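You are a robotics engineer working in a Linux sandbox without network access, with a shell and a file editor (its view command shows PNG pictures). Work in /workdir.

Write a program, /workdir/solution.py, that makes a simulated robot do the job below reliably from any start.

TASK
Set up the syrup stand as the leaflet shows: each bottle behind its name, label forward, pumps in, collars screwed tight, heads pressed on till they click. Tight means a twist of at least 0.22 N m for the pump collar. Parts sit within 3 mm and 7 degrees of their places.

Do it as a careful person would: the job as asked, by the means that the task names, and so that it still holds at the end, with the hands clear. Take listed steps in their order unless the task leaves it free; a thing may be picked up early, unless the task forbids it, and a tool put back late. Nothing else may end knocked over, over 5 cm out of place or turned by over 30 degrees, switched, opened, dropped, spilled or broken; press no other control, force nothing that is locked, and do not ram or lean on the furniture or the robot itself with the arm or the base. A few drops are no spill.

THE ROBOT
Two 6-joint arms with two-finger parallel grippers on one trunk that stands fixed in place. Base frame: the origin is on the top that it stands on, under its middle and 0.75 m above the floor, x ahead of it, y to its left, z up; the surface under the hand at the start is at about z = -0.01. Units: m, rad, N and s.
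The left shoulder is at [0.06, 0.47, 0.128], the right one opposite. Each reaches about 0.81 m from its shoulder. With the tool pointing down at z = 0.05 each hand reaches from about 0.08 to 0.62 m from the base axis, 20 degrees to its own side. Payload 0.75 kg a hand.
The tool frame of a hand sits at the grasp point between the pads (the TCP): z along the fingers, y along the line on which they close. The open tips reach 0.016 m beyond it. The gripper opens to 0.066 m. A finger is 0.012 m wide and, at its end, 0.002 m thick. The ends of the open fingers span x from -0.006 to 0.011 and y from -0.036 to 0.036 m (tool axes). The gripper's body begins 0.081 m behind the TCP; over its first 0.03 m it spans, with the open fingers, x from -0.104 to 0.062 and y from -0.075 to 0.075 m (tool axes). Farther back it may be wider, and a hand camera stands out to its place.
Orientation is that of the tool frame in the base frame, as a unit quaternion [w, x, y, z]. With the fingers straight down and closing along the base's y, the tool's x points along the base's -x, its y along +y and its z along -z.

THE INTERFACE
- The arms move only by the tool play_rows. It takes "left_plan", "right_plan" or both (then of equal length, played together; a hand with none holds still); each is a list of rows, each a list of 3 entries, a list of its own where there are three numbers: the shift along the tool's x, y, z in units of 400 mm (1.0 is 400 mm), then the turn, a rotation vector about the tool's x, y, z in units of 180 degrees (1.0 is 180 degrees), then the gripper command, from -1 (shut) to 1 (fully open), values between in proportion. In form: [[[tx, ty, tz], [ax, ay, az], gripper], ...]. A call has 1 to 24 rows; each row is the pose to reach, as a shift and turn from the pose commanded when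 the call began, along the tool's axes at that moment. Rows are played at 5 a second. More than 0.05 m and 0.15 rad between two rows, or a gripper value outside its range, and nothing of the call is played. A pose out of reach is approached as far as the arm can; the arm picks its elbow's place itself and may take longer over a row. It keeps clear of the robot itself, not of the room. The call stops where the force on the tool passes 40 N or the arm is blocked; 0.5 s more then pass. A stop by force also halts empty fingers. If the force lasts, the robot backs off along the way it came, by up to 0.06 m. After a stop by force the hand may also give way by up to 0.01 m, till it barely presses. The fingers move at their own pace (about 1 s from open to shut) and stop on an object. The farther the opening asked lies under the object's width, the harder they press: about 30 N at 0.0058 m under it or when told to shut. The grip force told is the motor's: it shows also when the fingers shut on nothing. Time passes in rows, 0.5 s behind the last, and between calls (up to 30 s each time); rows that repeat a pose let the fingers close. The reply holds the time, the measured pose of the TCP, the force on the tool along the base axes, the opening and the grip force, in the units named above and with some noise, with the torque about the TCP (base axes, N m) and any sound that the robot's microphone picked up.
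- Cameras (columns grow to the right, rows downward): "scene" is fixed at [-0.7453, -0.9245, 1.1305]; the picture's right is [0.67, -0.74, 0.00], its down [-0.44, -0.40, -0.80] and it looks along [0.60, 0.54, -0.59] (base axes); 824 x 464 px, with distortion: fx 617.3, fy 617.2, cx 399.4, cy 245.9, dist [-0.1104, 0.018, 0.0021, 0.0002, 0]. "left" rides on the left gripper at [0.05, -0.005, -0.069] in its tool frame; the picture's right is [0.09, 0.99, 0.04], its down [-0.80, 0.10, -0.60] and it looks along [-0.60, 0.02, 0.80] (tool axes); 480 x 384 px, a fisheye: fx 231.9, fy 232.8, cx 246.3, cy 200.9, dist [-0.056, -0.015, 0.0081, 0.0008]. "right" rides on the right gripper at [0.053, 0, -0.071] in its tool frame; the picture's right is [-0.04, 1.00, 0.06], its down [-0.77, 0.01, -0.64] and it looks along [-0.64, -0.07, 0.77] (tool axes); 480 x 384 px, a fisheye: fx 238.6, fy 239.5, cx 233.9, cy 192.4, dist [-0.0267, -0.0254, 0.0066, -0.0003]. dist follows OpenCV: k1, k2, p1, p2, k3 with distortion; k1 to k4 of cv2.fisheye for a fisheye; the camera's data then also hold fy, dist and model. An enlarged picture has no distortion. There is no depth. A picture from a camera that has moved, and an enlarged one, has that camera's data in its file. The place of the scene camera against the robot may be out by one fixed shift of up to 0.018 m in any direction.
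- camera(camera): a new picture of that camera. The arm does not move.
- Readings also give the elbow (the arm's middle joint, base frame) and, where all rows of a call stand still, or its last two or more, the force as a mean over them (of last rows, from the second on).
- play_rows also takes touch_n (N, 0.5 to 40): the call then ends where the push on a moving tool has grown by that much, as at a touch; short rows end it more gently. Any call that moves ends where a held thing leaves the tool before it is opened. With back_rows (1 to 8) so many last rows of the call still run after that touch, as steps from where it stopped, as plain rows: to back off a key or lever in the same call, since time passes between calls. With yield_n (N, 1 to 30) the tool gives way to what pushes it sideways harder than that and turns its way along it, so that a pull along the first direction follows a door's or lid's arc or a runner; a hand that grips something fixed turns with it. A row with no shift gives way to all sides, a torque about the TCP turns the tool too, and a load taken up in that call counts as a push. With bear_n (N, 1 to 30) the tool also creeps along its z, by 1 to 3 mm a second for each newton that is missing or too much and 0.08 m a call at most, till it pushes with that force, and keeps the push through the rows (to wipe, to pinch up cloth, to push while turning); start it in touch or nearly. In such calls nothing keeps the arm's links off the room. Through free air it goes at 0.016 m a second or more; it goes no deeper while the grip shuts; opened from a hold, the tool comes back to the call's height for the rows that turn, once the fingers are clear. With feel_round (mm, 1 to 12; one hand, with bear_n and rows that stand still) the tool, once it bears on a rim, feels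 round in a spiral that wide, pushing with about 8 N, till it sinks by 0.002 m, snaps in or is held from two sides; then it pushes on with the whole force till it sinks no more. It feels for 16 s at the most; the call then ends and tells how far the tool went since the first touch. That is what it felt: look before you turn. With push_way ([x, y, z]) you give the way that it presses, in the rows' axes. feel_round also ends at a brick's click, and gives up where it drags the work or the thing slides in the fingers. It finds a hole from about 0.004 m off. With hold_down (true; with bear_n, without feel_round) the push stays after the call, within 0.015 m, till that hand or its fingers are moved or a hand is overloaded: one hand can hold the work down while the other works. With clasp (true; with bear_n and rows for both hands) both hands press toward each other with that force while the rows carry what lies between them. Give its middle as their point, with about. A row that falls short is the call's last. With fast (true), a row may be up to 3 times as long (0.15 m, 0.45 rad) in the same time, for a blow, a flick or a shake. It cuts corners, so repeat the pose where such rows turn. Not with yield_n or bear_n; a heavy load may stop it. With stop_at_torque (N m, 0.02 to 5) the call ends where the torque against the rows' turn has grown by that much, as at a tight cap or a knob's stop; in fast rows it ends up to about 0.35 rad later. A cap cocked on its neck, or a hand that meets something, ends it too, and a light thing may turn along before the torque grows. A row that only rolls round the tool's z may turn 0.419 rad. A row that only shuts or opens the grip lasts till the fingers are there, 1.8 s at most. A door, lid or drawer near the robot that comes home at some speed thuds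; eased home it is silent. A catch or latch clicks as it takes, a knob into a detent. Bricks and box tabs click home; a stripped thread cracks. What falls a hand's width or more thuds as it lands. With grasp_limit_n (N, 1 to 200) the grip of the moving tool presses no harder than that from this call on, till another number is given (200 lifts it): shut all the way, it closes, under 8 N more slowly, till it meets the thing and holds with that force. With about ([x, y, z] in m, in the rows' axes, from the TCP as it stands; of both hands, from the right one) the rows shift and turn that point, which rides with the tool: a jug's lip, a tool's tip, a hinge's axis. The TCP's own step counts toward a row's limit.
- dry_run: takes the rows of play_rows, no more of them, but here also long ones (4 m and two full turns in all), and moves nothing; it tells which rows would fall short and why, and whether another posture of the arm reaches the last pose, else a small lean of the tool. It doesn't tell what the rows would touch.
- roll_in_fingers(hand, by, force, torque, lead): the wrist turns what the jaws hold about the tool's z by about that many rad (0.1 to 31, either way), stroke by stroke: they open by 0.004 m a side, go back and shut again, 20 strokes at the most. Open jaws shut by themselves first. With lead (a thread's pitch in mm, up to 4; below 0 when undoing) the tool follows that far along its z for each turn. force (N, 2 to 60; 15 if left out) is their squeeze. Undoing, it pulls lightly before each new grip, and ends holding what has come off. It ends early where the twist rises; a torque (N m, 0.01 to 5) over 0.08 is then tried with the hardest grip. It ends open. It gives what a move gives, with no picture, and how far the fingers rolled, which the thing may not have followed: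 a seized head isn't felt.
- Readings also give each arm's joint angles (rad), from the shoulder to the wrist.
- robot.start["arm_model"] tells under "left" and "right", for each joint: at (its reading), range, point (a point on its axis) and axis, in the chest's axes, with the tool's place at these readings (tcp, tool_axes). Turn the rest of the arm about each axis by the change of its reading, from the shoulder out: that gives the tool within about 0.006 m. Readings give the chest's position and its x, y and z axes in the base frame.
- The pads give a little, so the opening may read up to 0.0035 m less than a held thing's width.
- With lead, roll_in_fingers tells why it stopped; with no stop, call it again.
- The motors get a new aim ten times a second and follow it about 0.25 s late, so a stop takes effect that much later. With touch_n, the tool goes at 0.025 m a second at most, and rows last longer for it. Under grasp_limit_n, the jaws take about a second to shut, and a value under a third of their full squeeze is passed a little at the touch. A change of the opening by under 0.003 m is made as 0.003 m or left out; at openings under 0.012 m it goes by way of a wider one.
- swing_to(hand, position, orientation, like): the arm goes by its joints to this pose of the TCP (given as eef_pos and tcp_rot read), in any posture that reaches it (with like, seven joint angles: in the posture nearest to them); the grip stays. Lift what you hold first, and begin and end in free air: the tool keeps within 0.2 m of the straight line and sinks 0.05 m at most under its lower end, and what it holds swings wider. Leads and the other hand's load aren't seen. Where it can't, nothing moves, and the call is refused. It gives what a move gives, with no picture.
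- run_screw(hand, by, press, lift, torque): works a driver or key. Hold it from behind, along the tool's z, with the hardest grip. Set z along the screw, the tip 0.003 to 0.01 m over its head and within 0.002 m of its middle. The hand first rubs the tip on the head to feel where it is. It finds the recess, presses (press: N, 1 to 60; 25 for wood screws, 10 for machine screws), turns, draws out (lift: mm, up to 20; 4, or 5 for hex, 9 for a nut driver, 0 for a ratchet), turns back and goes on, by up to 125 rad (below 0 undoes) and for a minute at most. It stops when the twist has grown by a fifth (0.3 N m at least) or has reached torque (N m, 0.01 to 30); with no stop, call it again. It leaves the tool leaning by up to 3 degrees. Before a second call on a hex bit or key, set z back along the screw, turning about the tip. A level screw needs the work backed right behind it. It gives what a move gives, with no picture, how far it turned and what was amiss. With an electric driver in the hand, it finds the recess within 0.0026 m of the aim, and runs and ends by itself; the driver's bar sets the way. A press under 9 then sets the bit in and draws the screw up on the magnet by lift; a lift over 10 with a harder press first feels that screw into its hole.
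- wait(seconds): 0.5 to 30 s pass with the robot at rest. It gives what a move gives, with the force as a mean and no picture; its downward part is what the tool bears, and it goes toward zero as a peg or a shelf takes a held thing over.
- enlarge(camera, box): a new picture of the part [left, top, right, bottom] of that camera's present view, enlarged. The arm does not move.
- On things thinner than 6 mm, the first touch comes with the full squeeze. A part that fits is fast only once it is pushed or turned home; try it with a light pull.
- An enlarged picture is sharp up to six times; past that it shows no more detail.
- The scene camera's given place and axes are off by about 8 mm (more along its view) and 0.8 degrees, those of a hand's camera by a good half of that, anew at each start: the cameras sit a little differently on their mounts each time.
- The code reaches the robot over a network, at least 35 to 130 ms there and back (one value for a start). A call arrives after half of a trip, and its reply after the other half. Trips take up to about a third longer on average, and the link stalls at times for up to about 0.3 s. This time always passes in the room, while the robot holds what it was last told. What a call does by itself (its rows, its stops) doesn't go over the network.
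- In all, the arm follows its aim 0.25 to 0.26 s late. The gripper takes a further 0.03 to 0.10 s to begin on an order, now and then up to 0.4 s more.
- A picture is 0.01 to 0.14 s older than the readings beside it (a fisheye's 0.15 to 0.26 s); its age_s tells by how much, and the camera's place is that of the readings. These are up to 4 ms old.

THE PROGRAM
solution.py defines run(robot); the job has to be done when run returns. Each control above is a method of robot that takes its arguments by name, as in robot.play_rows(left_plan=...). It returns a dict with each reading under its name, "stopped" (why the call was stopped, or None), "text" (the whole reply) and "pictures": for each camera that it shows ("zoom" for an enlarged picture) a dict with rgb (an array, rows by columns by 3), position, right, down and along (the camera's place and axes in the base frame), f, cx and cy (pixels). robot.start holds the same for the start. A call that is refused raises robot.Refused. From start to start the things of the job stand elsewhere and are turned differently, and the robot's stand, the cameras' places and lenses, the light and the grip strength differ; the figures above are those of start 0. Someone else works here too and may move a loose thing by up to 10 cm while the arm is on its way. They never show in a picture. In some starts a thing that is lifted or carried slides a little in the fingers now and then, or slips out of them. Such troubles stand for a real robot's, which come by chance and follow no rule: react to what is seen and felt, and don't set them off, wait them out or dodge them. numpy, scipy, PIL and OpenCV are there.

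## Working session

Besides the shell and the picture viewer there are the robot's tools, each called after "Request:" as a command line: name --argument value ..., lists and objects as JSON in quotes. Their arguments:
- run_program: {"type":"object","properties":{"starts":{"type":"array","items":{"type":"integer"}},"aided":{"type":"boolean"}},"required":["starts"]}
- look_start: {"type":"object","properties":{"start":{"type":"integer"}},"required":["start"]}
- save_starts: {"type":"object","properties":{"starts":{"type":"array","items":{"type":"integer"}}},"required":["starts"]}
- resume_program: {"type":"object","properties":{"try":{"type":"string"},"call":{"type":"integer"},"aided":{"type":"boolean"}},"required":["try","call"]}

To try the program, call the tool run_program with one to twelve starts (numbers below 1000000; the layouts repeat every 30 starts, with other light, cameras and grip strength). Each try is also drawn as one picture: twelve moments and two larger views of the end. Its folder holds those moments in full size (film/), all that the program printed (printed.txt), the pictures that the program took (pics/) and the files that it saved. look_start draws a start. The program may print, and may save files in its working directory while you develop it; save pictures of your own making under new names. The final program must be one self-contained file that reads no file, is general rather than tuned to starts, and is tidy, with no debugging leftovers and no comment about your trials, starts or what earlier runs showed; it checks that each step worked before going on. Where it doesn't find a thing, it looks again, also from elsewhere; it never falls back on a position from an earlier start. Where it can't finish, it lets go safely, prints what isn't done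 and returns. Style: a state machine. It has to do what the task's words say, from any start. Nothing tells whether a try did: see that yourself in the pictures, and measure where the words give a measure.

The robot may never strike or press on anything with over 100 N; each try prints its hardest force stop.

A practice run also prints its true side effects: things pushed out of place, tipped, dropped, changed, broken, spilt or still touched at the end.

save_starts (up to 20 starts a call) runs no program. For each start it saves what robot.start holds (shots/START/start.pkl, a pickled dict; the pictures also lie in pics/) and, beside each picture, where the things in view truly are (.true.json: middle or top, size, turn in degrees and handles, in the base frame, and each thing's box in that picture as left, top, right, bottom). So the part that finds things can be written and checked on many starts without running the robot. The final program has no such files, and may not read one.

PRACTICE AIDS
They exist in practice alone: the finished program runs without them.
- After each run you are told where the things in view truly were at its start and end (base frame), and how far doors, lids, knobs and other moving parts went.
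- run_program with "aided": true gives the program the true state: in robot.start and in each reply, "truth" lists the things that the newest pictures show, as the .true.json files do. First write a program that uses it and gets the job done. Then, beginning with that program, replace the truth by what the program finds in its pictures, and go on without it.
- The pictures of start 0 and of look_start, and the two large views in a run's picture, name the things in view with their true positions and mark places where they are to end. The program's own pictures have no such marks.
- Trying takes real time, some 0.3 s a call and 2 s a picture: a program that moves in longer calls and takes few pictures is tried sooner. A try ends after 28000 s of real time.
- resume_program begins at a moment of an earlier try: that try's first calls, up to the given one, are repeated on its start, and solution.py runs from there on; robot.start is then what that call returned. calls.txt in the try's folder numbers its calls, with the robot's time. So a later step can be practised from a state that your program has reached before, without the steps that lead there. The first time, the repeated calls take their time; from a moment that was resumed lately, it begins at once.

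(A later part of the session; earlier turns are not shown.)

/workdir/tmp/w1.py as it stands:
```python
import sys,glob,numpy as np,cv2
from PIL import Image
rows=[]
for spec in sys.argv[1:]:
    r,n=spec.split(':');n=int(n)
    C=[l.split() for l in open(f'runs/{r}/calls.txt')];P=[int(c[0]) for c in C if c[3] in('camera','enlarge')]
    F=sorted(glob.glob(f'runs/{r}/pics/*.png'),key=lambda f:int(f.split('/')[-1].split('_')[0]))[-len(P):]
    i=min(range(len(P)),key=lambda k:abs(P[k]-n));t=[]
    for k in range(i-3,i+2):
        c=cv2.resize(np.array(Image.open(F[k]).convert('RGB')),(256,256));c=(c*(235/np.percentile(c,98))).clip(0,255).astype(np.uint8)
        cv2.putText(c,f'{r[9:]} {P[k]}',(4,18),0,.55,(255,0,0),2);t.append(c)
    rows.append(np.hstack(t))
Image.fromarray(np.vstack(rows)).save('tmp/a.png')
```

Request:
run_program --starts '[132,133,134,115,117,156,186,140,141,142,143,144]'

```text
start 132: the program ran to its end; ended at 1148 s after 716 calls; force stops 0; side effects: none; picture: runs/043_start132/film.png
truly, at the start (base frame, m): vanilla syrup bottle middle [0.356, 0.121, 0.056], turned -55.0 degrees; syrup pump middle [0.335, -0.381, 0.081], turned -42.0 degrees; cherry syrup bottle middle [0.159, -0.083, 0.056], turned -125.0 degrees; syrup pump middle [0.382, -0.402, 0.081], turned 22.0 degrees; mint syrup bottle middle [0.363, -0.006, 0.056], turned -117.0 degrees; syrup pump middle [0.428, -0.423, 0.081], turned 132.0 degrees; pump collar middle [0.171, -0.283, 0.008], turned -76.0 degrees; pump head middle [0.27, -0.238, 0.01], turned -89.0 degrees; pump collar middle [0.272, -0.113, 0.008], turned -102.0 degrees; pump head middle [0.26, -0.034, 0.01], turned 4.0 degrees; pump collar middle [0.227, -0.208, 0.008],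 turned -102.0 degrees; pump head middle [0.191, -0.349, 0.01], turned -128.0 degrees; coffee grinder base middle [0.417, 0.523, 0.075], turned -131.0 degrees; copper grounds spout middle [0.307, 0.451, 0.018], turned -107.0 degrees; rubber bellows middle [0.381, 0.383, 0.017], turned -88.0 degrees; bean hopper middle [0.49, 0.382, 0.025], turned -67.0 degrees
truly, at the end (base frame, m): vanilla syrup bottle middle [0.394, -0.105, 0.066], turned -95.0 degrees; syrup pump middle [0.395, -0.105, 0.092], turned -33.0 degrees; cherry syrup bottle middle [0.391, -0.18, 0.066], turned -94.0 degrees; syrup pump middle [0.391, -0.18, 0.092], turned -1.0 degrees; mint syrup bottle middle [0.388, -0.256, 0.066], turned -95.0 degrees; syrup pump middle [0.388, -0.256, 0.092], turned 93.0 degrees; pump collar middle [0.394, -0.105, 0.119], turned -39.0 degrees; pump head middle [0.377, -0.179, 0.163], turned -92.0 degrees; pump collar middle [0.388, -0.256, 0.119], turned 161.0 degrees; pump head middle [0.381, -0.105, 0.163], turned -92.0 degrees; pump collar middle [0.391, -0.18, 0.119], turned 162.0 degrees; pump head middle [0.374, -0.256, 0.163], turned -91.0 degrees; copper grounds spout middle [0.307, 0.451, 0.018], turned -107.0 degrees; pump holder middle [0.382, -0.403, 0.055], turned -25.0 degrees; timer knob middle [0.245, 0.339, 0.008], turned -126.0 degrees; rubber bellows middle [0.381, 0.383, 0.017], turned -88.0 degrees
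The syrup stand is set up.

start 133: the program ran to its end; ended at 1209 s after 728 calls; force stops 0; side effects: none; picture: runs/043_start133/film.png
truly, at the start (base frame, m): vanilla syrup bottle middle [0.36, 0.304, 0.048], turned -92.0 degrees; syrup pump middle [0.307, -0.209, 0.073], turned 114.0 degrees; cherry syrup bottle middle [0.273, 0.38, 0.048], turned 1.0 degrees; syrup pump middle [0.359, -0.203, 0.073], turned -7.0 degrees; mint syrup bottle middle [0.271, 0.281, 0.048], turned -64.0 degrees; syrup pump middle [0.41, -0.197, 0.073], turned -113.0 degrees; pump collar middle [0.299, 0.178, -0.001], turned -40.0 degrees; pump head middle [0.242, -0.028, 0.001], turned -52.0 degrees; pump collar middle [0.349, 0.226, -0.001], turned -57.0 degrees; pump head middle [0.211, 0.02, 0.001], turned -82.0 degrees; pump collar middle [0.264, 0.075, -0.001], turned -60.0 degrees; pump head middle [0.339, -0.107, 0.001], turned -60.0 degrees; pump holder middle [0.359, -0.203, 0.047], turned 6.0 degrees; syrup stand middle [0.398, 0.062, 0.006], turned -84.0 degrees; syrup stand leaflet middle [0.584, 0.088, 0.124], turned -91.0 degrees; finger guard middle [0.387, 0.478, 0.006], turned -124.0 degrees
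truly, at the end (base frame, m): vanilla syrup bottle middle [0.398, 0.14, 0.057], turned -85.0 degrees; syrup pump middle [0.407, 0.064, 0.085], turned 155.0 degrees; cherry syrup bottle middle [0.407, 0.064, 0.057], turned -86.0 degrees; syrup pump middle [0.415, -0.012, 0.085], turned 21.0 degrees; mint syrup bottle middle [0.415, -0.013, 0.057], turned -85.0 degrees; syrup pump middle [0.398, 0.141, 0.085], turned -162.0 degrees; pump collar middle [0.415, -0.013, 0.112], turned -85.0 degrees; pump head middle [0.393, 0.062, 0.157], turned -84.0 degrees; pump collar middle [0.407, 0.064, 0.112], turned -44.0 degrees; pump head middle [0.383, 0.139, 0.156], turned -84.0 degrees; pump collar middle [0.398, 0.14, 0.112], turned -116.0 degrees; pump head middle [0.401, -0.014, 0.157], turned -84.0 degrees; timer knob middle [0.209, 0.504, 0.0], turned -95.0 degrees; wooden hopper lid middle [0.309, 0.521, 0.001], turned -55.0 degrees; finger guard middle [0.387, 0.478, 0.006], turned -124.0 degrees; red tin middle [0.288, -0.595, 0.006], turned -103.0 degrees
The syrup stand is set up.

start 134: the program ran to its end; ended at 1337 s after 769 calls; force stops 0; side effects: none; picture: runs/043_start134/film.png
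truly, at the start (base frame, m): vanilla syrup bottle middle [0.279, 0.323, 0.051], turned -82.0 degrees; syrup pump middle [0.292, -0.367, 0.077], turned 6.0 degrees; cherry syrup bottle middle [0.413, 0.113, 0.051], turned -105.0 degrees; syrup pump middle [0.343, -0.35, 0.077], turned -60.0 degrees; mint syrup bottle middle [0.222, 0.125, 0.051], turned -81.0 degrees; syrup pump middle [0.395, -0.334, 0.077], turned -30.0 degrees; pump collar middle [0.208, 0.034, -0.001], turned -95.0 degrees; pump head middle [0.274, -0.004, 0.001], turned 17.0 degrees; pump collar middle [0.195, -0.217, -0.001], turned 103.0 degrees; pump head middle [0.23, -0.149, 0.001], turned -91.0 degrees; pump collar middle [0.284, -0.064, -0.001], turned -109.0 degrees; pump head middle [0.309, -0.256, 0.001], turned -175.0 degrees; pump holder middle [0.343, -0.35, 0.05], turned 18.0 degrees; syrup stand middle [0.393, -0.078, 0.007], turned -98.0 degrees; syrup stand leaflet middle [0.581, -0.067, 0.123], turned -99.0 degrees; wooden hopper lid middle [0.376, 0.355, 0.001], turned -65.0 degrees
truly, at the end (base frame, m): vanilla syrup bottle middle [0.413, 0.002, 0.06], turned -98.0 degrees; syrup pump middle [0.413, 0.002, 0.089], turned 48.0 degrees; cherry syrup bottle middle [0.402, -0.078, 0.06], turned -100.0 degrees; syrup pump middle [0.402, -0.078, 0.089], turned -73.0 degrees; mint syrup bottle middle [0.39, -0.159, 0.06], turned -100.0 degrees; syrup pump middle [0.39, -0.158, 0.089], turned -103.0 degrees; pump collar middle [0.413, 0.002, 0.117], turned -11.0 degrees; pump head middle [0.375, -0.157, 0.165], turned -98.0 degrees; pump collar middle [0.402, -0.078, 0.117], turned -164.0 degrees; pump head middle [0.387, -0.076, 0.164], turned -97.0 degrees; pump collar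 middle [0.39, -0.159, 0.117], turned 2.0 degrees; pump head middle [0.398, 0.003, 0.164], turned -98.0 degrees; pump holder middle [0.343, -0.35, 0.05], turned 18.0 degrees; copper grounds spout middle [0.298, 0.494, 0.012], turned -94.0 degrees; timer knob middle [0.35, 0.444, 0.0], turned -153.0 degrees; wooden hopper lid middle [0.376, 0.355, 0.001], turned -65.0 degrees
The syrup stand is set up.

start 115: the program ran to its end; ended at 1210 s after 687 calls; force stops 0; side effects: none; picture: runs/043_start115/film.png
truly, at the start (base frame, m): vanilla syrup bottle middle [0.359, 0.169, 0.055], turned -44.0 degrees; syrup pump middle [0.133, -0.287, 0.082], turned 89.0 degrees; cherry syrup bottle middle [0.274, 0.183, 0.055], turned -111.0 degrees; syrup pump middle [0.187, -0.295, 0.082], turned 5.0 degrees; mint syrup bottle middle [0.39, 0.283, 0.055], turned -114.0 degrees; syrup pump middle [0.241, -0.304, 0.082], turned -25.0 degrees; pump collar middle [0.122, 0.117, 0.003], turned -96.0 degrees; pump head middle [0.102, -0.107, 0.005], turned -80.0 degrees; pump collar middle [0.204, 0.057, 0.003], turned -124.0 degrees; pump head middle [0.171, -0.17, 0.005], turned -74.0 degrees; pump collar middle [0.13, -0.001, 0.003], turned -127.0 degrees; pump head middle [0.048, -0.178, 0.005], turned -127.0 degrees; syrup stand middle [0.291, -0.056, 0.011], turned -97.0 degrees; pump holder middle [0.187, -0.295, 0.054], turned -9.0 degrees; syrup stand leaflet middle [0.493, -0.028, 0.127], turned -94.0 degrees; wooden hopper lid middle [0.312, 0.373, 0.005], turned -101.0 degrees
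truly, at the end (base frame, m): vanilla syrup bottle middle [0.309, 0.024, 0.065], turned -99.0 degrees; syrup pump middle [0.309, 0.024, 0.094], turned 134.0 degrees; cherry syrup bottle middle [0.298, -0.058, 0.065], turned -97.0 degrees; syrup pump middle [0.299, -0.058, 0.094], turned 6.0 degrees; mint syrup bottle middle [0.29, -0.138, 0.065], turned -99.0 degrees; syrup pump middle [0.29, -0.139, 0.094], turned -54.0 degrees; pump collar middle [0.309, 0.024, 0.123], turned -90.0 degrees; pump head middle [0.284, -0.056, 0.171], turned -98.0 degrees; pump collar middle [0.29, -0.138, 0.123], turned -118.0 degrees; pump head middle [0.275, -0.137, 0.17], turned -96.0 degrees; pump collar middle [0.298, -0.058, 0.123], turned -72.0 degrees; pump head middle [0.294, 0.026, 0.17], turned -96.0 degrees; timer knob middle [0.242, 0.428, 0.003], turned -125.0 degrees; pump holder middle [0.187, -0.295, 0.054], turned -9.0 degrees; rubber bellows middle [0.331, 0.495, 0.013], turned -75.0 degrees; wooden hopper lid middle [0.312, 0.373, 0.005], turned -101.0 degrees
The syrup stand is set up.

start 117: the program ran to its end; ended at 1264 s after 758 calls; force stops 0; side effects: none; picture: runs/043_start117/film.png
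truly, at the start (base frame, m): vanilla syrup bottle middle [0.31, 0.031, 0.056], turned -89.0 degrees; syrup pump middle [0.322, -0.466, 0.083], turned 135.0 degrees; cherry syrup bottle middle [0.36, 0.144, 0.056], turned 103.0 degrees; syrup pump middle [0.376, -0.464, 0.083], turned -159.0 degrees; mint syrup bottle middle [0.455, 0.081, 0.056], turned -68.0 degrees; syrup pump middle [0.43, -0.461, 0.083], turned -5.0 degrees; pump collar middle [0.202, -0.153, 0.004], turned -52.0 degrees; pump head middle [0.287, -0.257, 0.006], turned -107.0 degrees; pump collar middle [0.289, -0.084, 0.004], turned -133.0 degrees; pump head middle [0.292, -0.316, 0.006], turned -81.0 degrees; pump collar middle [0.263, -0.147, 0.004], turned -81.0 degrees; pump head middle [0.445, -0.33, 0.006], turned -89.0 degrees; pump holder middle [0.376, -0.464, 0.055], turned 3.0 degrees; coffee grinder base middle [0.304, 0.53, 0.073], turned -82.0 degrees; bean hopper middle [0.373, 0.408, 0.022], turned -96.0 degrees; rubber bellows middle [0.274, 0.397, 0.013], turned -95.0 degrees
truly, at the end (base frame, m): vanilla syrup bottle middle [0.425, -0.063, 0.066], turned -85.0 degrees; syrup pump middle [0.425, -0.063, 0.095], turned 135.0 degrees; cherry syrup bottle middle [0.434, -0.144, 0.066], turned -86.0 degrees; syrup pump middle [0.434, -0.144, 0.095], turned -176.0 degrees; mint syrup bottle middle [0.444, -0.224, 0.066], turned -84.0 degrees; syrup pump middle [0.444, -0.224, 0.095], turned -62.0 degrees; pump collar middle [0.425, -0.063, 0.123], turned -168.0 degrees; pump head middle [0.41, -0.064, 0.17], turned -84.0 degrees; pump collar middle [0.444, -0.224, 0.123], turned 17.0 degrees; pump head middle [0.42, -0.146, 0.17], turned -83.0 degrees; pump collar middle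 [0.434, -0.144, 0.123], turned 83.0 degrees; pump head middle [0.429, -0.226, 0.17], turned -82.0 degrees; rubber bellows middle [0.274, 0.397, 0.013], turned -95.0 degrees; pump holder middle [0.376, -0.463, 0.055], turned 3.0 degrees; coffee grinder base middle [0.304, 0.53, 0.073], turned -82.0 degrees; copper grounds spout middle [0.185, 0.357, 0.014], turned -136.0 degrees
The syrup stand is set up.

start 156: the program ran to its end; ended at 1370 s after 817 calls; force stops 0; side effects: none; picture: runs/043_start156/film.png
truly, at the start (base frame, m): vanilla syrup bottle middle [0.379, 0.31, 0.049], turned 136.0 degrees; syrup pump middle [0.203, -0.265, 0.075], turned -84.0 degrees; cherry syrup bottle middle [0.14, 0.108, 0.049], turned -94.0 degrees; syrup pump middle [0.255, -0.27, 0.075], turned 100.0 degrees; mint syrup bottle middle [0.492, 0.168, 0.049], turned -47.0 degrees; syrup pump middle [0.307, -0.275, 0.075], turned -137.0 degrees; pump collar middle [0.298, 0.176, -0.001], turned -57.0 degrees; pump head middle [0.273, -0.066, 0.001], turned -97.0 degrees; pump collar middle [0.251, 0.091, -0.001], turned -72.0 degrees; pump head middle [0.38, -0.173, 0.001], turned -120.0 degrees; pump collar middle [0.25, -0.016, -0.001], turned -106.0 degrees; pump head middle [0.218, -0.157, 0.001], turned -68.0 degrees; syrup stand middle [0.392, -0.011, 0.006], turned -83.0 degrees; pump holder middle [0.255, -0.27, 0.048], turned -5.0 degrees; syrup stand leaflet middle [0.589, -0.097, 0.123], turned -96.0 degrees; wooden hopper lid middle [0.355, 0.392, 0.001], turned -66.0 degrees
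truly, at the end (base frame, m): vanilla syrup bottle middle [0.39, 0.068, 0.058], turned -85.0 degrees; syrup pump middle [0.4, -0.009, 0.086], turned -45.0 degrees; cherry syrup bottle middle [0.4, -0.009, 0.058], turned -84.0 degrees; syrup pump middle [0.41, -0.087, 0.086], turned 110.0 degrees; mint syrup bottle middle [0.409, -0.087, 0.058], turned -84.0 degrees; syrup pump middle [0.39, 0.068, 0.086], turned 173.0 degrees; pump collar middle [0.409, -0.087, 0.114], turned 129.0 degrees; pump head middle [0.376, 0.066, 0.159], turned -83.0 degrees; pump collar middle [0.4, -0.009, 0.114], turned -155.0 degrees; pump head middle [0.386, -0.01, 0.159], turned -83.0 degrees; pump collar middle [0.39, 0.068, 0.114], turned 67.0 degrees; pump head middle [0.395, -0.089, 0.159], turned -83.0 degrees; timer knob middle [0.258, 0.433, 0.0], turned -102.0 degrees; rubber bellows middle [0.31, 0.495, 0.007], turned -107.0 degrees; pump holder middle [0.255, -0.27, 0.048], turned -5.0 degrees; copper grounds spout middle [0.212, 0.545, 0.011], turned -67.0 degrees
Setback: the collar is not where it was.
The syrup stand is set up.

start 186: the program ran to its end; ended at 2214 s after 1257 calls; force stops 0; side effects: none; picture: runs/043_start186/film.png
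truly, at the start (base frame, m): vanilla syrup bottle middle [0.379, 0.31, 0.049], turned 136.0 degrees; syrup pump middle [0.203, -0.265, 0.075], turned -84.0 degrees; cherry syrup bottle middle [0.14, 0.108, 0.049], turned -94.0 degrees; syrup pump middle [0.255, -0.27, 0.075], turned 100.0 degrees; mint syrup bottle middle [0.492, 0.168, 0.049], turned -47.0 degrees; syrup pump middle [0.307, -0.275, 0.075], turned -137.0 degrees; pump collar middle [0.298, 0.176, -0.001], turned -57.0 degrees; pump head middle [0.273, -0.066, 0.001], turned -97.0 degrees; pump collar middle [0.251, 0.091, -0.001], turned -72.0 degrees; pump head middle [0.38, -0.173, 0.001], turned -120.0 degrees; pump collar middle [0.25, -0.016, -0.001], turned -106.0 degrees; pump head middle [0.218, -0.157, 0.001], turned -68.0 degrees; syrup stand middle [0.392, -0.011, 0.006], turned -83.0 degrees; pump holder middle [0.255, -0.27, 0.048], turned -5.0 degrees; syrup stand leaflet middle [0.589, -0.097, 0.123], turned -96.0 degrees; wooden hopper lid middle [0.355, 0.392, 0.001], turned -66.0 degrees
truly, at the end (base frame, m): vanilla syrup bottle middle [0.39, 0.068, 0.058], turned -84.0 degrees; syrup pump middle [0.39, 0.069, 0.086], turned -28.0 degrees; cherry syrup bottle middle [0.4, -0.009, 0.058], turned -85.0 degrees; syrup pump middle [0.4, -0.009, 0.086], turned 138.0 degrees; mint syrup bottle middle [0.409, -0.088, 0.058], turned -83.0 degrees; syrup pump middle [0.409, -0.088, 0.086], turned -122.0 degrees; pump collar middle [0.409, -0.088, 0.114], turned 154.0 degrees; pump head middle [0.376, 0.067, 0.159], turned -82.0 degrees; pump collar middle [0.4, -0.009, 0.114], turned -141.0 degrees; pump head middle [0.144, -0.01, 0.0], turned -161.0 degrees; pump collar middle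 [0.39, 0.068, 0.114], turned 68.0 degrees; pump head middle [0.395, -0.09, 0.159], turned -82.0 degrees; timer knob middle [0.258, 0.433, 0.0], turned -102.0 degrees; rubber bellows middle [0.31, 0.495, 0.007], turned -107.0 degrees; pump holder middle [0.255, -0.27, 0.048], turned -5.0 degrees; copper grounds spout middle [0.212, 0.545, 0.011], turned -67.0 degrees
Setback: the right arm was stopped: stopped in row 19 (right hand): the held thing left the tool; the commanded pose is now the measured one.
Setback: no head can be brought to its place.
Setback: no head can be brought to its place.
Setback: no head can be brought to its place.
Setback: no head can be brought to its place.
Setback: no head can be brought to its place.
Not done: head 2. Last trouble: no head can be brought to its place.

start 140: the program ran to its end; ended at 1220 s after 686 calls; force stops 0; side effects: none; picture: runs/043_start140/film.png
truly, at the start (base frame, m): vanilla syrup bottle middle [0.313, 0.145, 0.052], turned -22.0 degrees; syrup pump middle [0.149, -0.303, 0.078], turned -66.0 degrees; cherry syrup bottle middle [0.21, 0.228, 0.052], turned -94.0 degrees; syrup pump middle [0.197, -0.328, 0.078], turned 7.0 degrees; mint syrup bottle middle [0.313, 0.224, 0.052], turned -98.0 degrees; syrup pump middle [0.245, -0.352, 0.078], turned 84.0 degrees; pump collar middle [0.16, 0.168, 0.001], turned 80.0 degrees; pump head middle [0.097, 0.094, 0.003], turned 3.0 degrees; pump collar middle [0.109, -0.057, 0.001], turned -100.0 degrees; pump head middle [0.174, -0.231, 0.003], turned -83.0 degrees; pump collar middle [0.163, 0.092, 0.001], turned -76.0 degrees; pump head middle [0.108, -0.165, 0.003], turned -148.0 degrees; syrup stand leaflet middle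 [0.485, 0.067, 0.125], turned -102.0 degrees; pump holder middle [0.197, -0.328, 0.051], turned -27.0 degrees; syrup stand middle [0.249, -0.033, 0.008], turned -96.0 degrees; finger guard middle [0.389, 0.389, 0.006], turned -145.0 degrees
truly, at the end (base frame, m): vanilla syrup bottle middle [0.267, 0.045, 0.062], turned -99.0 degrees; syrup pump middle [0.267, 0.046, 0.09], turned 5.0 degrees; cherry syrup bottle middle [0.259, -0.034, 0.062], turned -97.0 degrees; syrup pump middle [0.259, -0.033, 0.09], turned 26.0 degrees; mint syrup bottle middle [0.25, -0.115, 0.062], turned -98.0 degrees; syrup pump middle [0.25, -0.115, 0.09], turned 62.0 degrees; pump collar middle [0.25, -0.115, 0.118], turned -29.0 degrees; pump head middle [0.253, 0.047, 0.165], turned -96.0 degrees; pump collar middle [0.259, -0.034, 0.118], turned 139.0 degrees; pump head middle [0.236, -0.113, 0.165], turned -96.0 degrees; pump collar middle [0.267, 0.045, 0.118], turned 160.0 degrees; pump head middle [0.244, -0.032, 0.165], turned -96.0 degrees; pump holder middle [0.197, -0.328, 0.051], turned -27.0 degrees; wooden hopper lid middle [0.293, 0.403, 0.002], turned -57.0 degrees; rubber bellows middle [0.313, 0.529, 0.008], turned -103.0 degrees; copper grounds spout middle [0.225, 0.577, 0.013], turned -106.0 degrees
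The syrup stand is set up.

start 141: the program ran to its end; ended at 1379 s after 803 calls; force stops 0; side effects: none; picture: runs/043_start141/film.png
truly, at the start (base frame, m): vanilla syrup bottle middle [0.452, 0.139, 0.056], turned -162.0 degrees; syrup pump middle [0.247, -0.4, 0.082], turned 24.0 degrees; cherry syrup bottle middle [0.318, 0.24, 0.056], turned -77.0 degrees; syrup pump middle [0.294, -0.375, 0.082], turned 117.0 degrees; mint syrup bottle middle [0.2, 0.09, 0.056], turned -81.0 degrees; syrup pump middle [0.34, -0.351, 0.082], turned -95.0 degrees; pump collar middle [0.364, 0.076, 0.006], turned -72.0 degrees; pump head middle [0.267, -0.136, 0.008], turned -85.0 degrees; pump collar middle [0.258, -0.004, 0.006], turned -92.0 degrees; pump head middle [0.18, -0.142, 0.008], turned -85.0 degrees; pump collar middle [0.259, -0.067, 0.006], turned 159.0 degrees; pump head middle [0.301, -0.207, 0.008], turned -129.0 degrees; pump holder middle [0.294, -0.375, 0.055], turned 28.0 degrees; syrup stand middle [0.396, -0.092, 0.013], turned -89.0 degrees; syrup stand leaflet middle [0.57, -0.164, 0.13], turned -89.0 degrees; wooden hopper lid middle [0.322, 0.321, 0.008], turned -115.0 degrees
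truly, at the end (base frame, m): vanilla syrup bottle middle [0.403, -0.014, 0.066], turned -89.0 degrees; syrup pump middle [0.402, -0.014, 0.094], turned 41.0 degrees; cherry syrup bottle middle [0.404, -0.093, 0.066], turned -90.0 degrees; syrup pump middle [0.404, -0.093, 0.094], turned 96.0 degrees; mint syrup bottle middle [0.406, -0.171, 0.066], turned -91.0 degrees; syrup pump middle [0.406, -0.17, 0.094], turned -167.0 degrees; pump collar middle [0.406, -0.171, 0.122], turned 102.0 degrees; pump head middle [0.391, -0.171, 0.168], turned -89.0 degrees; pump collar middle [0.404, -0.093, 0.122], turned 138.0 degrees; pump head middle [0.39, -0.093, 0.167], turned -88.0 degrees; pump collar middle [0.403, -0.014, 0.122], turned 81.0 degrees; pump head middle [0.388, -0.014, 0.168], turned -89.0 degrees; pump holder middle [0.294, -0.375, 0.055], turned 28.0 degrees; rubber bellows middle [0.319, 0.457, 0.014], turned -89.0 degrees; timer knob middle [0.273, 0.371, 0.007], turned -123.0 degrees; wooden hopper lid middle [0.322, 0.321, 0.008], turned -115.0 degrees
Setback: the cherry bottle has slid in the fingers.
Setback: the collar has slid in the fingers.
The syrup stand is set up.

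start 142: the program ran to its end; ended at 1256 s after 778 calls; force stops 0; side effects: none; picture: runs/043_start142/film.png
truly, at the start (base frame, m): vanilla syrup bottle middle [0.294, 0.2, 0.048], turned -102.0 degrees; syrup pump middle [0.247, -0.352, 0.073], turned 54.0 degrees; cherry syrup bottle middle [0.428, 0.138, 0.048], turned -134.0 degrees; syrup pump middle [0.293, -0.373, 0.073], turned -114.0 degrees; mint syrup bottle middle [0.122, 0.039, 0.048], turned -115.0 degrees; syrup pump middle [0.34, -0.394, 0.073], turned -179.0 degrees; pump collar middle [0.357, 0.073, 0.0], turned -98.0 degrees; pump head middle [0.28, -0.084, 0.002], turned 34.0 degrees; pump collar middle [0.268, -0.011, 0.0], turned -99.0 degrees; pump head middle [0.26, -0.151, 0.002], turned -63.0 degrees; pump collar middle [0.218, -0.086, 0.0], turned -54.0 degrees; pump head middle [0.143, -0.237, 0.002], turned -116.0 degrees; pump holder middle [0.293, -0.373, 0.047], turned -24.0 degrees; syrup stand middle [0.373, -0.092, 0.006], turned -94.0 degrees; syrup stand leaflet middle [0.591, -0.085, 0.124], turned -93.0 degrees; wooden hopper lid middle [0.341, 0.328, 0.002], turned -54.0 degrees
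truly, at the end (base frame, m): vanilla syrup bottle middle [0.386, -0.017, 0.057], turned -95.0 degrees; syrup pump middle [0.386, -0.017, 0.084], turned 105.0 degrees; cherry syrup bottle middle [0.381, -0.092, 0.057], turned -95.0 degrees; syrup pump middle [0.381, -0.092, 0.084], turned -96.0 degrees; mint syrup bottle middle [0.377, -0.169, 0.057], turned -95.0 degrees; syrup pump middle [0.377, -0.169, 0.084], turned 156.0 degrees; pump collar middle [0.386, -0.017, 0.111], turned -81.0 degrees; pump head middle [0.367, -0.092, 0.155], turned -92.0 degrees; pump collar middle [0.381, -0.092, 0.111], turned 108.0 degrees; pump head middle [0.364, -0.168, 0.157], turned -94.0 degrees; pump collar middle [0.377, -0.169, 0.111], turned 147.0 degrees; pump head middle [0.373, -0.016, 0.155], turned -96.0 degrees; pump holder middle [0.293, -0.372, 0.047], turned -25.0 degrees; copper grounds spout middle [0.247, 0.456, 0.011], turned -123.0 degrees; timer knob middle [0.194, 0.386, 0.0], turned -40.0 degrees; rubber bellows middle [0.386, 0.47, 0.008], turned -85.0 degrees
Setback: the collar is not where it was.
The syrup stand is set up.

start 143: the program ran to its end; ended at 1182 s after 687 calls; force stops 0; side effects: none; picture: runs/043_start143/film.png
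truly, at the start (base frame, m): vanilla syrup bottle middle [0.245, 0.226, 0.047], turned 35.0 degrees; syrup pump middle [0.253, -0.377, 0.073], turned -38.0 degrees; cherry syrup bottle middle [0.292, 0.133, 0.047], turned -96.0 degrees; syrup pump middle [0.303, -0.39, 0.073], turned 74.0 degrees; mint syrup bottle middle [0.401, 0.157, 0.047], turned -113.0 degrees; syrup pump middle [0.353, -0.403, 0.073], turned -69.0 degrees; pump collar middle [0.276, 0.042, -0.002], turned -106.0 degrees; pump head middle [0.173, -0.013, 0.0], turned -27.0 degrees; pump collar middle [0.249, 0.003, -0.002], turned -101.0 degrees; pump head middle [0.261, -0.14, 0.0], turned -101.0 degrees; pump collar middle [0.236, -0.069, -0.002], turned -28.0 degrees; pump head middle [0.288, -0.303, 0.0], turned -76.0 degrees; syrup stand middle [0.366, -0.087, 0.005], turned -97.0 degrees; syrup stand leaflet middle [0.531, -0.137, 0.123], turned -99.0 degrees; pump holder middle [0.303, -0.39, 0.046], turned -15.0 degrees; wooden hopper lid middle [0.376, 0.333, 0.0], turned -62.0 degrees
truly, at the end (base frame, m): vanilla syrup bottle middle [0.384, -0.012, 0.057], turned -99.0 degrees; syrup pump middle [0.384, -0.012, 0.084], turned -4.0 degrees; cherry syrup bottle middle [0.374, -0.089, 0.057], turned -99.0 degrees; syrup pump middle [0.374, -0.089, 0.084], turned 65.0 degrees; mint syrup bottle middle [0.365, -0.165, 0.057], turned -99.0 degrees; syrup pump middle [0.365, -0.165, 0.084], turned -110.0 degrees; pump collar middle [0.365, -0.165, 0.111], turned -86.0 degrees; pump head middle [0.37, -0.01, 0.156], turned -97.0 degrees; pump collar middle [0.374, -0.089, 0.111], turned -82.0 degrees; pump head middle [0.359, -0.087, 0.156], turned -97.0 degrees; pump collar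 middle [0.384, -0.012, 0.111], turned 81.0 degrees; pump head middle [0.342, -0.325, 0.0], turned -71.0 degrees; pump holder middle [0.304, -0.39, 0.046], turned -15.0 degrees; copper grounds spout middle [0.232, 0.505, 0.008], turned -80.0 degrees; rubber bellows middle [0.365, 0.438, 0.006], turned -107.0 degrees; timer knob middle [0.323, 0.377, -0.001], turned -122.0 degrees
Setback: the head is not where it was.
Setback: no head can be brought to its place.
Setback: no head can be brought to its place.
Setback: no head can be brought to its place.
Setback: no head can be brought to its place.
Setback: no head can be brought to its place.
Not done: head 3. Last trouble: no head can be brought to its place.

start 144: the program ran to its end; ended at 1216 s after 722 calls; force stops 0; side effects: none; picture: runs/043_start144/film.png
truly, at the start (base frame, m): vanilla syrup bottle middle [0.182, 0.01, 0.051], turned -76.0 degrees; syrup pump middle [0.286, -0.348, 0.077], turned 150.0 degrees; cherry syrup bottle middle [0.403, 0.164, 0.051], turned -105.0 degrees; syrup pump middle [0.334, -0.368, 0.077], turned 112.0 degrees; mint syrup bottle middle [0.21, 0.271, 0.051], turned -48.0 degrees; syrup pump middle [0.382, -0.388, 0.077], turned 146.0 degrees; pump collar middle [0.325, -0.232, 0.001], turned -127.0 degrees; pump head middle [0.213, -0.065, 0.003], turned -99.0 degrees; pump collar middle [0.28, 0.06, 0.001], turned -117.0 degrees; pump head middle [0.223, -0.155, 0.003], turned -65.0 degrees; pump collar middle [0.274, 0.006, 0.001], turned -5.0 degrees; pump head middle [0.324, 0.156, 0.003], turned 175.0 degrees; pump holder middle [0.334, -0.368, 0.05], turned -22.0 degrees; bean hopper middle [0.39, 0.483, 0.017], turned -91.0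 degrees; rubber bellows middle [0.306, 0.513, 0.011], turned -134.0 degrees; copper grounds spout middle [0.28, 0.446, 0.012], turned -120.0 degrees
truly, at the end (base frame, m): vanilla syrup bottle middle [0.388, 0.004, 0.061], turned -94.0 degrees; syrup pump middle [0.388, 0.004, 0.088], turned -148.0 degrees; cherry syrup bottle middle [0.384, -0.075, 0.061], turned -95.0 degrees; syrup pump middle [0.384, -0.075, 0.088], turned 146.0 degrees; mint syrup bottle middle [0.38, -0.152, 0.061], turned -95.0 degrees; syrup pump middle [0.38, -0.152, 0.088], turned 118.0 degrees; pump collar middle [0.384, -0.075, 0.116], turned -118.0 degrees; pump head middle [0.366, -0.152, 0.162], turned -93.0 degrees; pump collar middle [0.38, -0.152, 0.116], turned -114.0 degrees; pump head middle [0.37, -0.074, 0.162], turned -93.0 degrees; pump collar middle [0.388, 0.004, 0.116], turned 18.0 degrees; pump head middle [0.374, 0.005, 0.162], turned -93.0 degrees; pump holder middle [0.334, -0.368, 0.05], turned -22.0 degrees; copper grounds spout middle [0.28, 0.446, 0.012], turned -120.0 degrees; timer knob middle [0.23, 0.377, 0.002], turned -75.0 degrees; rubber bellows middle [0.306, 0.513, 0.011], turned -134.0 degrees
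The syrup stand is set up.
```

```bash
cd /workdir; for r in 186 143; do awk '$4=="camera" && $2>230 {printf "%s(%ds) ", $1, $2}' runs/043_start$r/calls.txt | cut -c1-200; echo; tail -1 runs/043_start$r/calls.txt; done; a=$(awk '$4=="camera" && $2>230 {print $1; exit}' runs/043_start186/calls.txt); b=$(awk '$4=="camera" && $2>230 {print $1; exit}' runs/043_start143/calls.txt); c=$(awk '$4=="enlarge" {p=q;q=$1} END {print p}' runs/043_start142/calls.txt); python3 tmp/w1.py 043_start186:$a 043_start186:$((a+8)) 043_start143:$b 043_start142:$c
```

```text
746(1282s) 776(1359s) 778(1361s) 780(1363s) 783(1371s) 785(1373s) 812(1437s) 814(1440s) 816(1443s) 818(1445s) 820(1447s) 822(1449s) 824(1451s) 826(1453s) 828(1455s) 830(1457s) 833(1464s) 835(1467s) 83

1257 2213.9 s play_rows
682(1167s) 

687 1182.1 s play_rows
```

View /workdir/tmp/a.png

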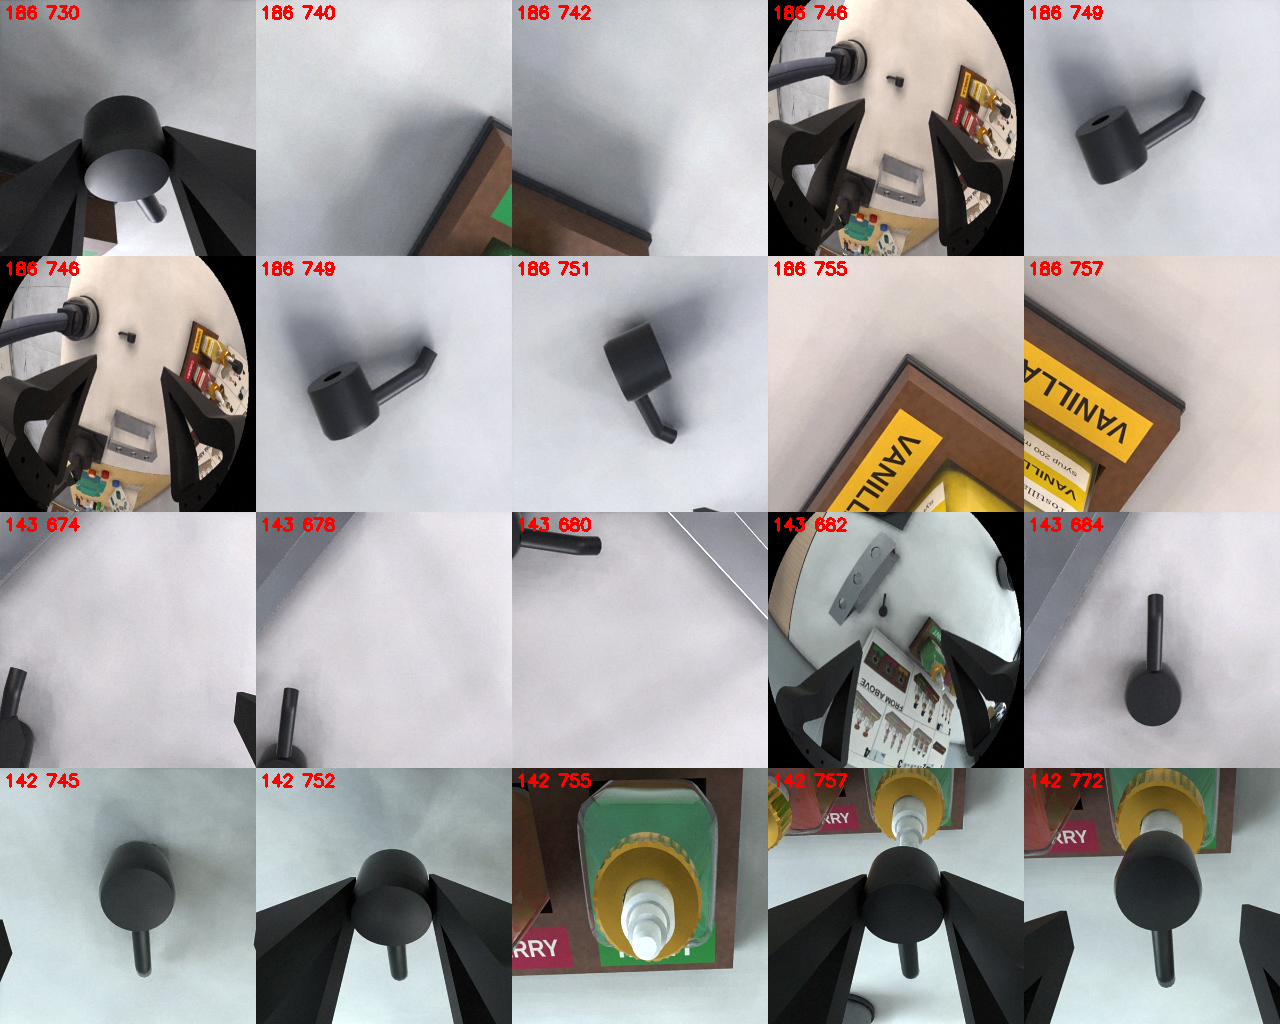

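```bash
cd /workdir && ls && wc -l src/*.py
```

```text
__pycache__
dev
mk
pics
rng
runs
shots
solution.py
sq
src
start0
tmp
   129 src/1_geometry.py
   305 src/2_arm.py
   263 src/3_vision.py
   278 src/4_shapes.py
    78 src/5_spotting.py
   352 src/6_world.py
   167 src/7_finding.py
   378 src/8_handling.py
   100 src/91_screwing.py
   202 src/92_job.py
  2252 total
```

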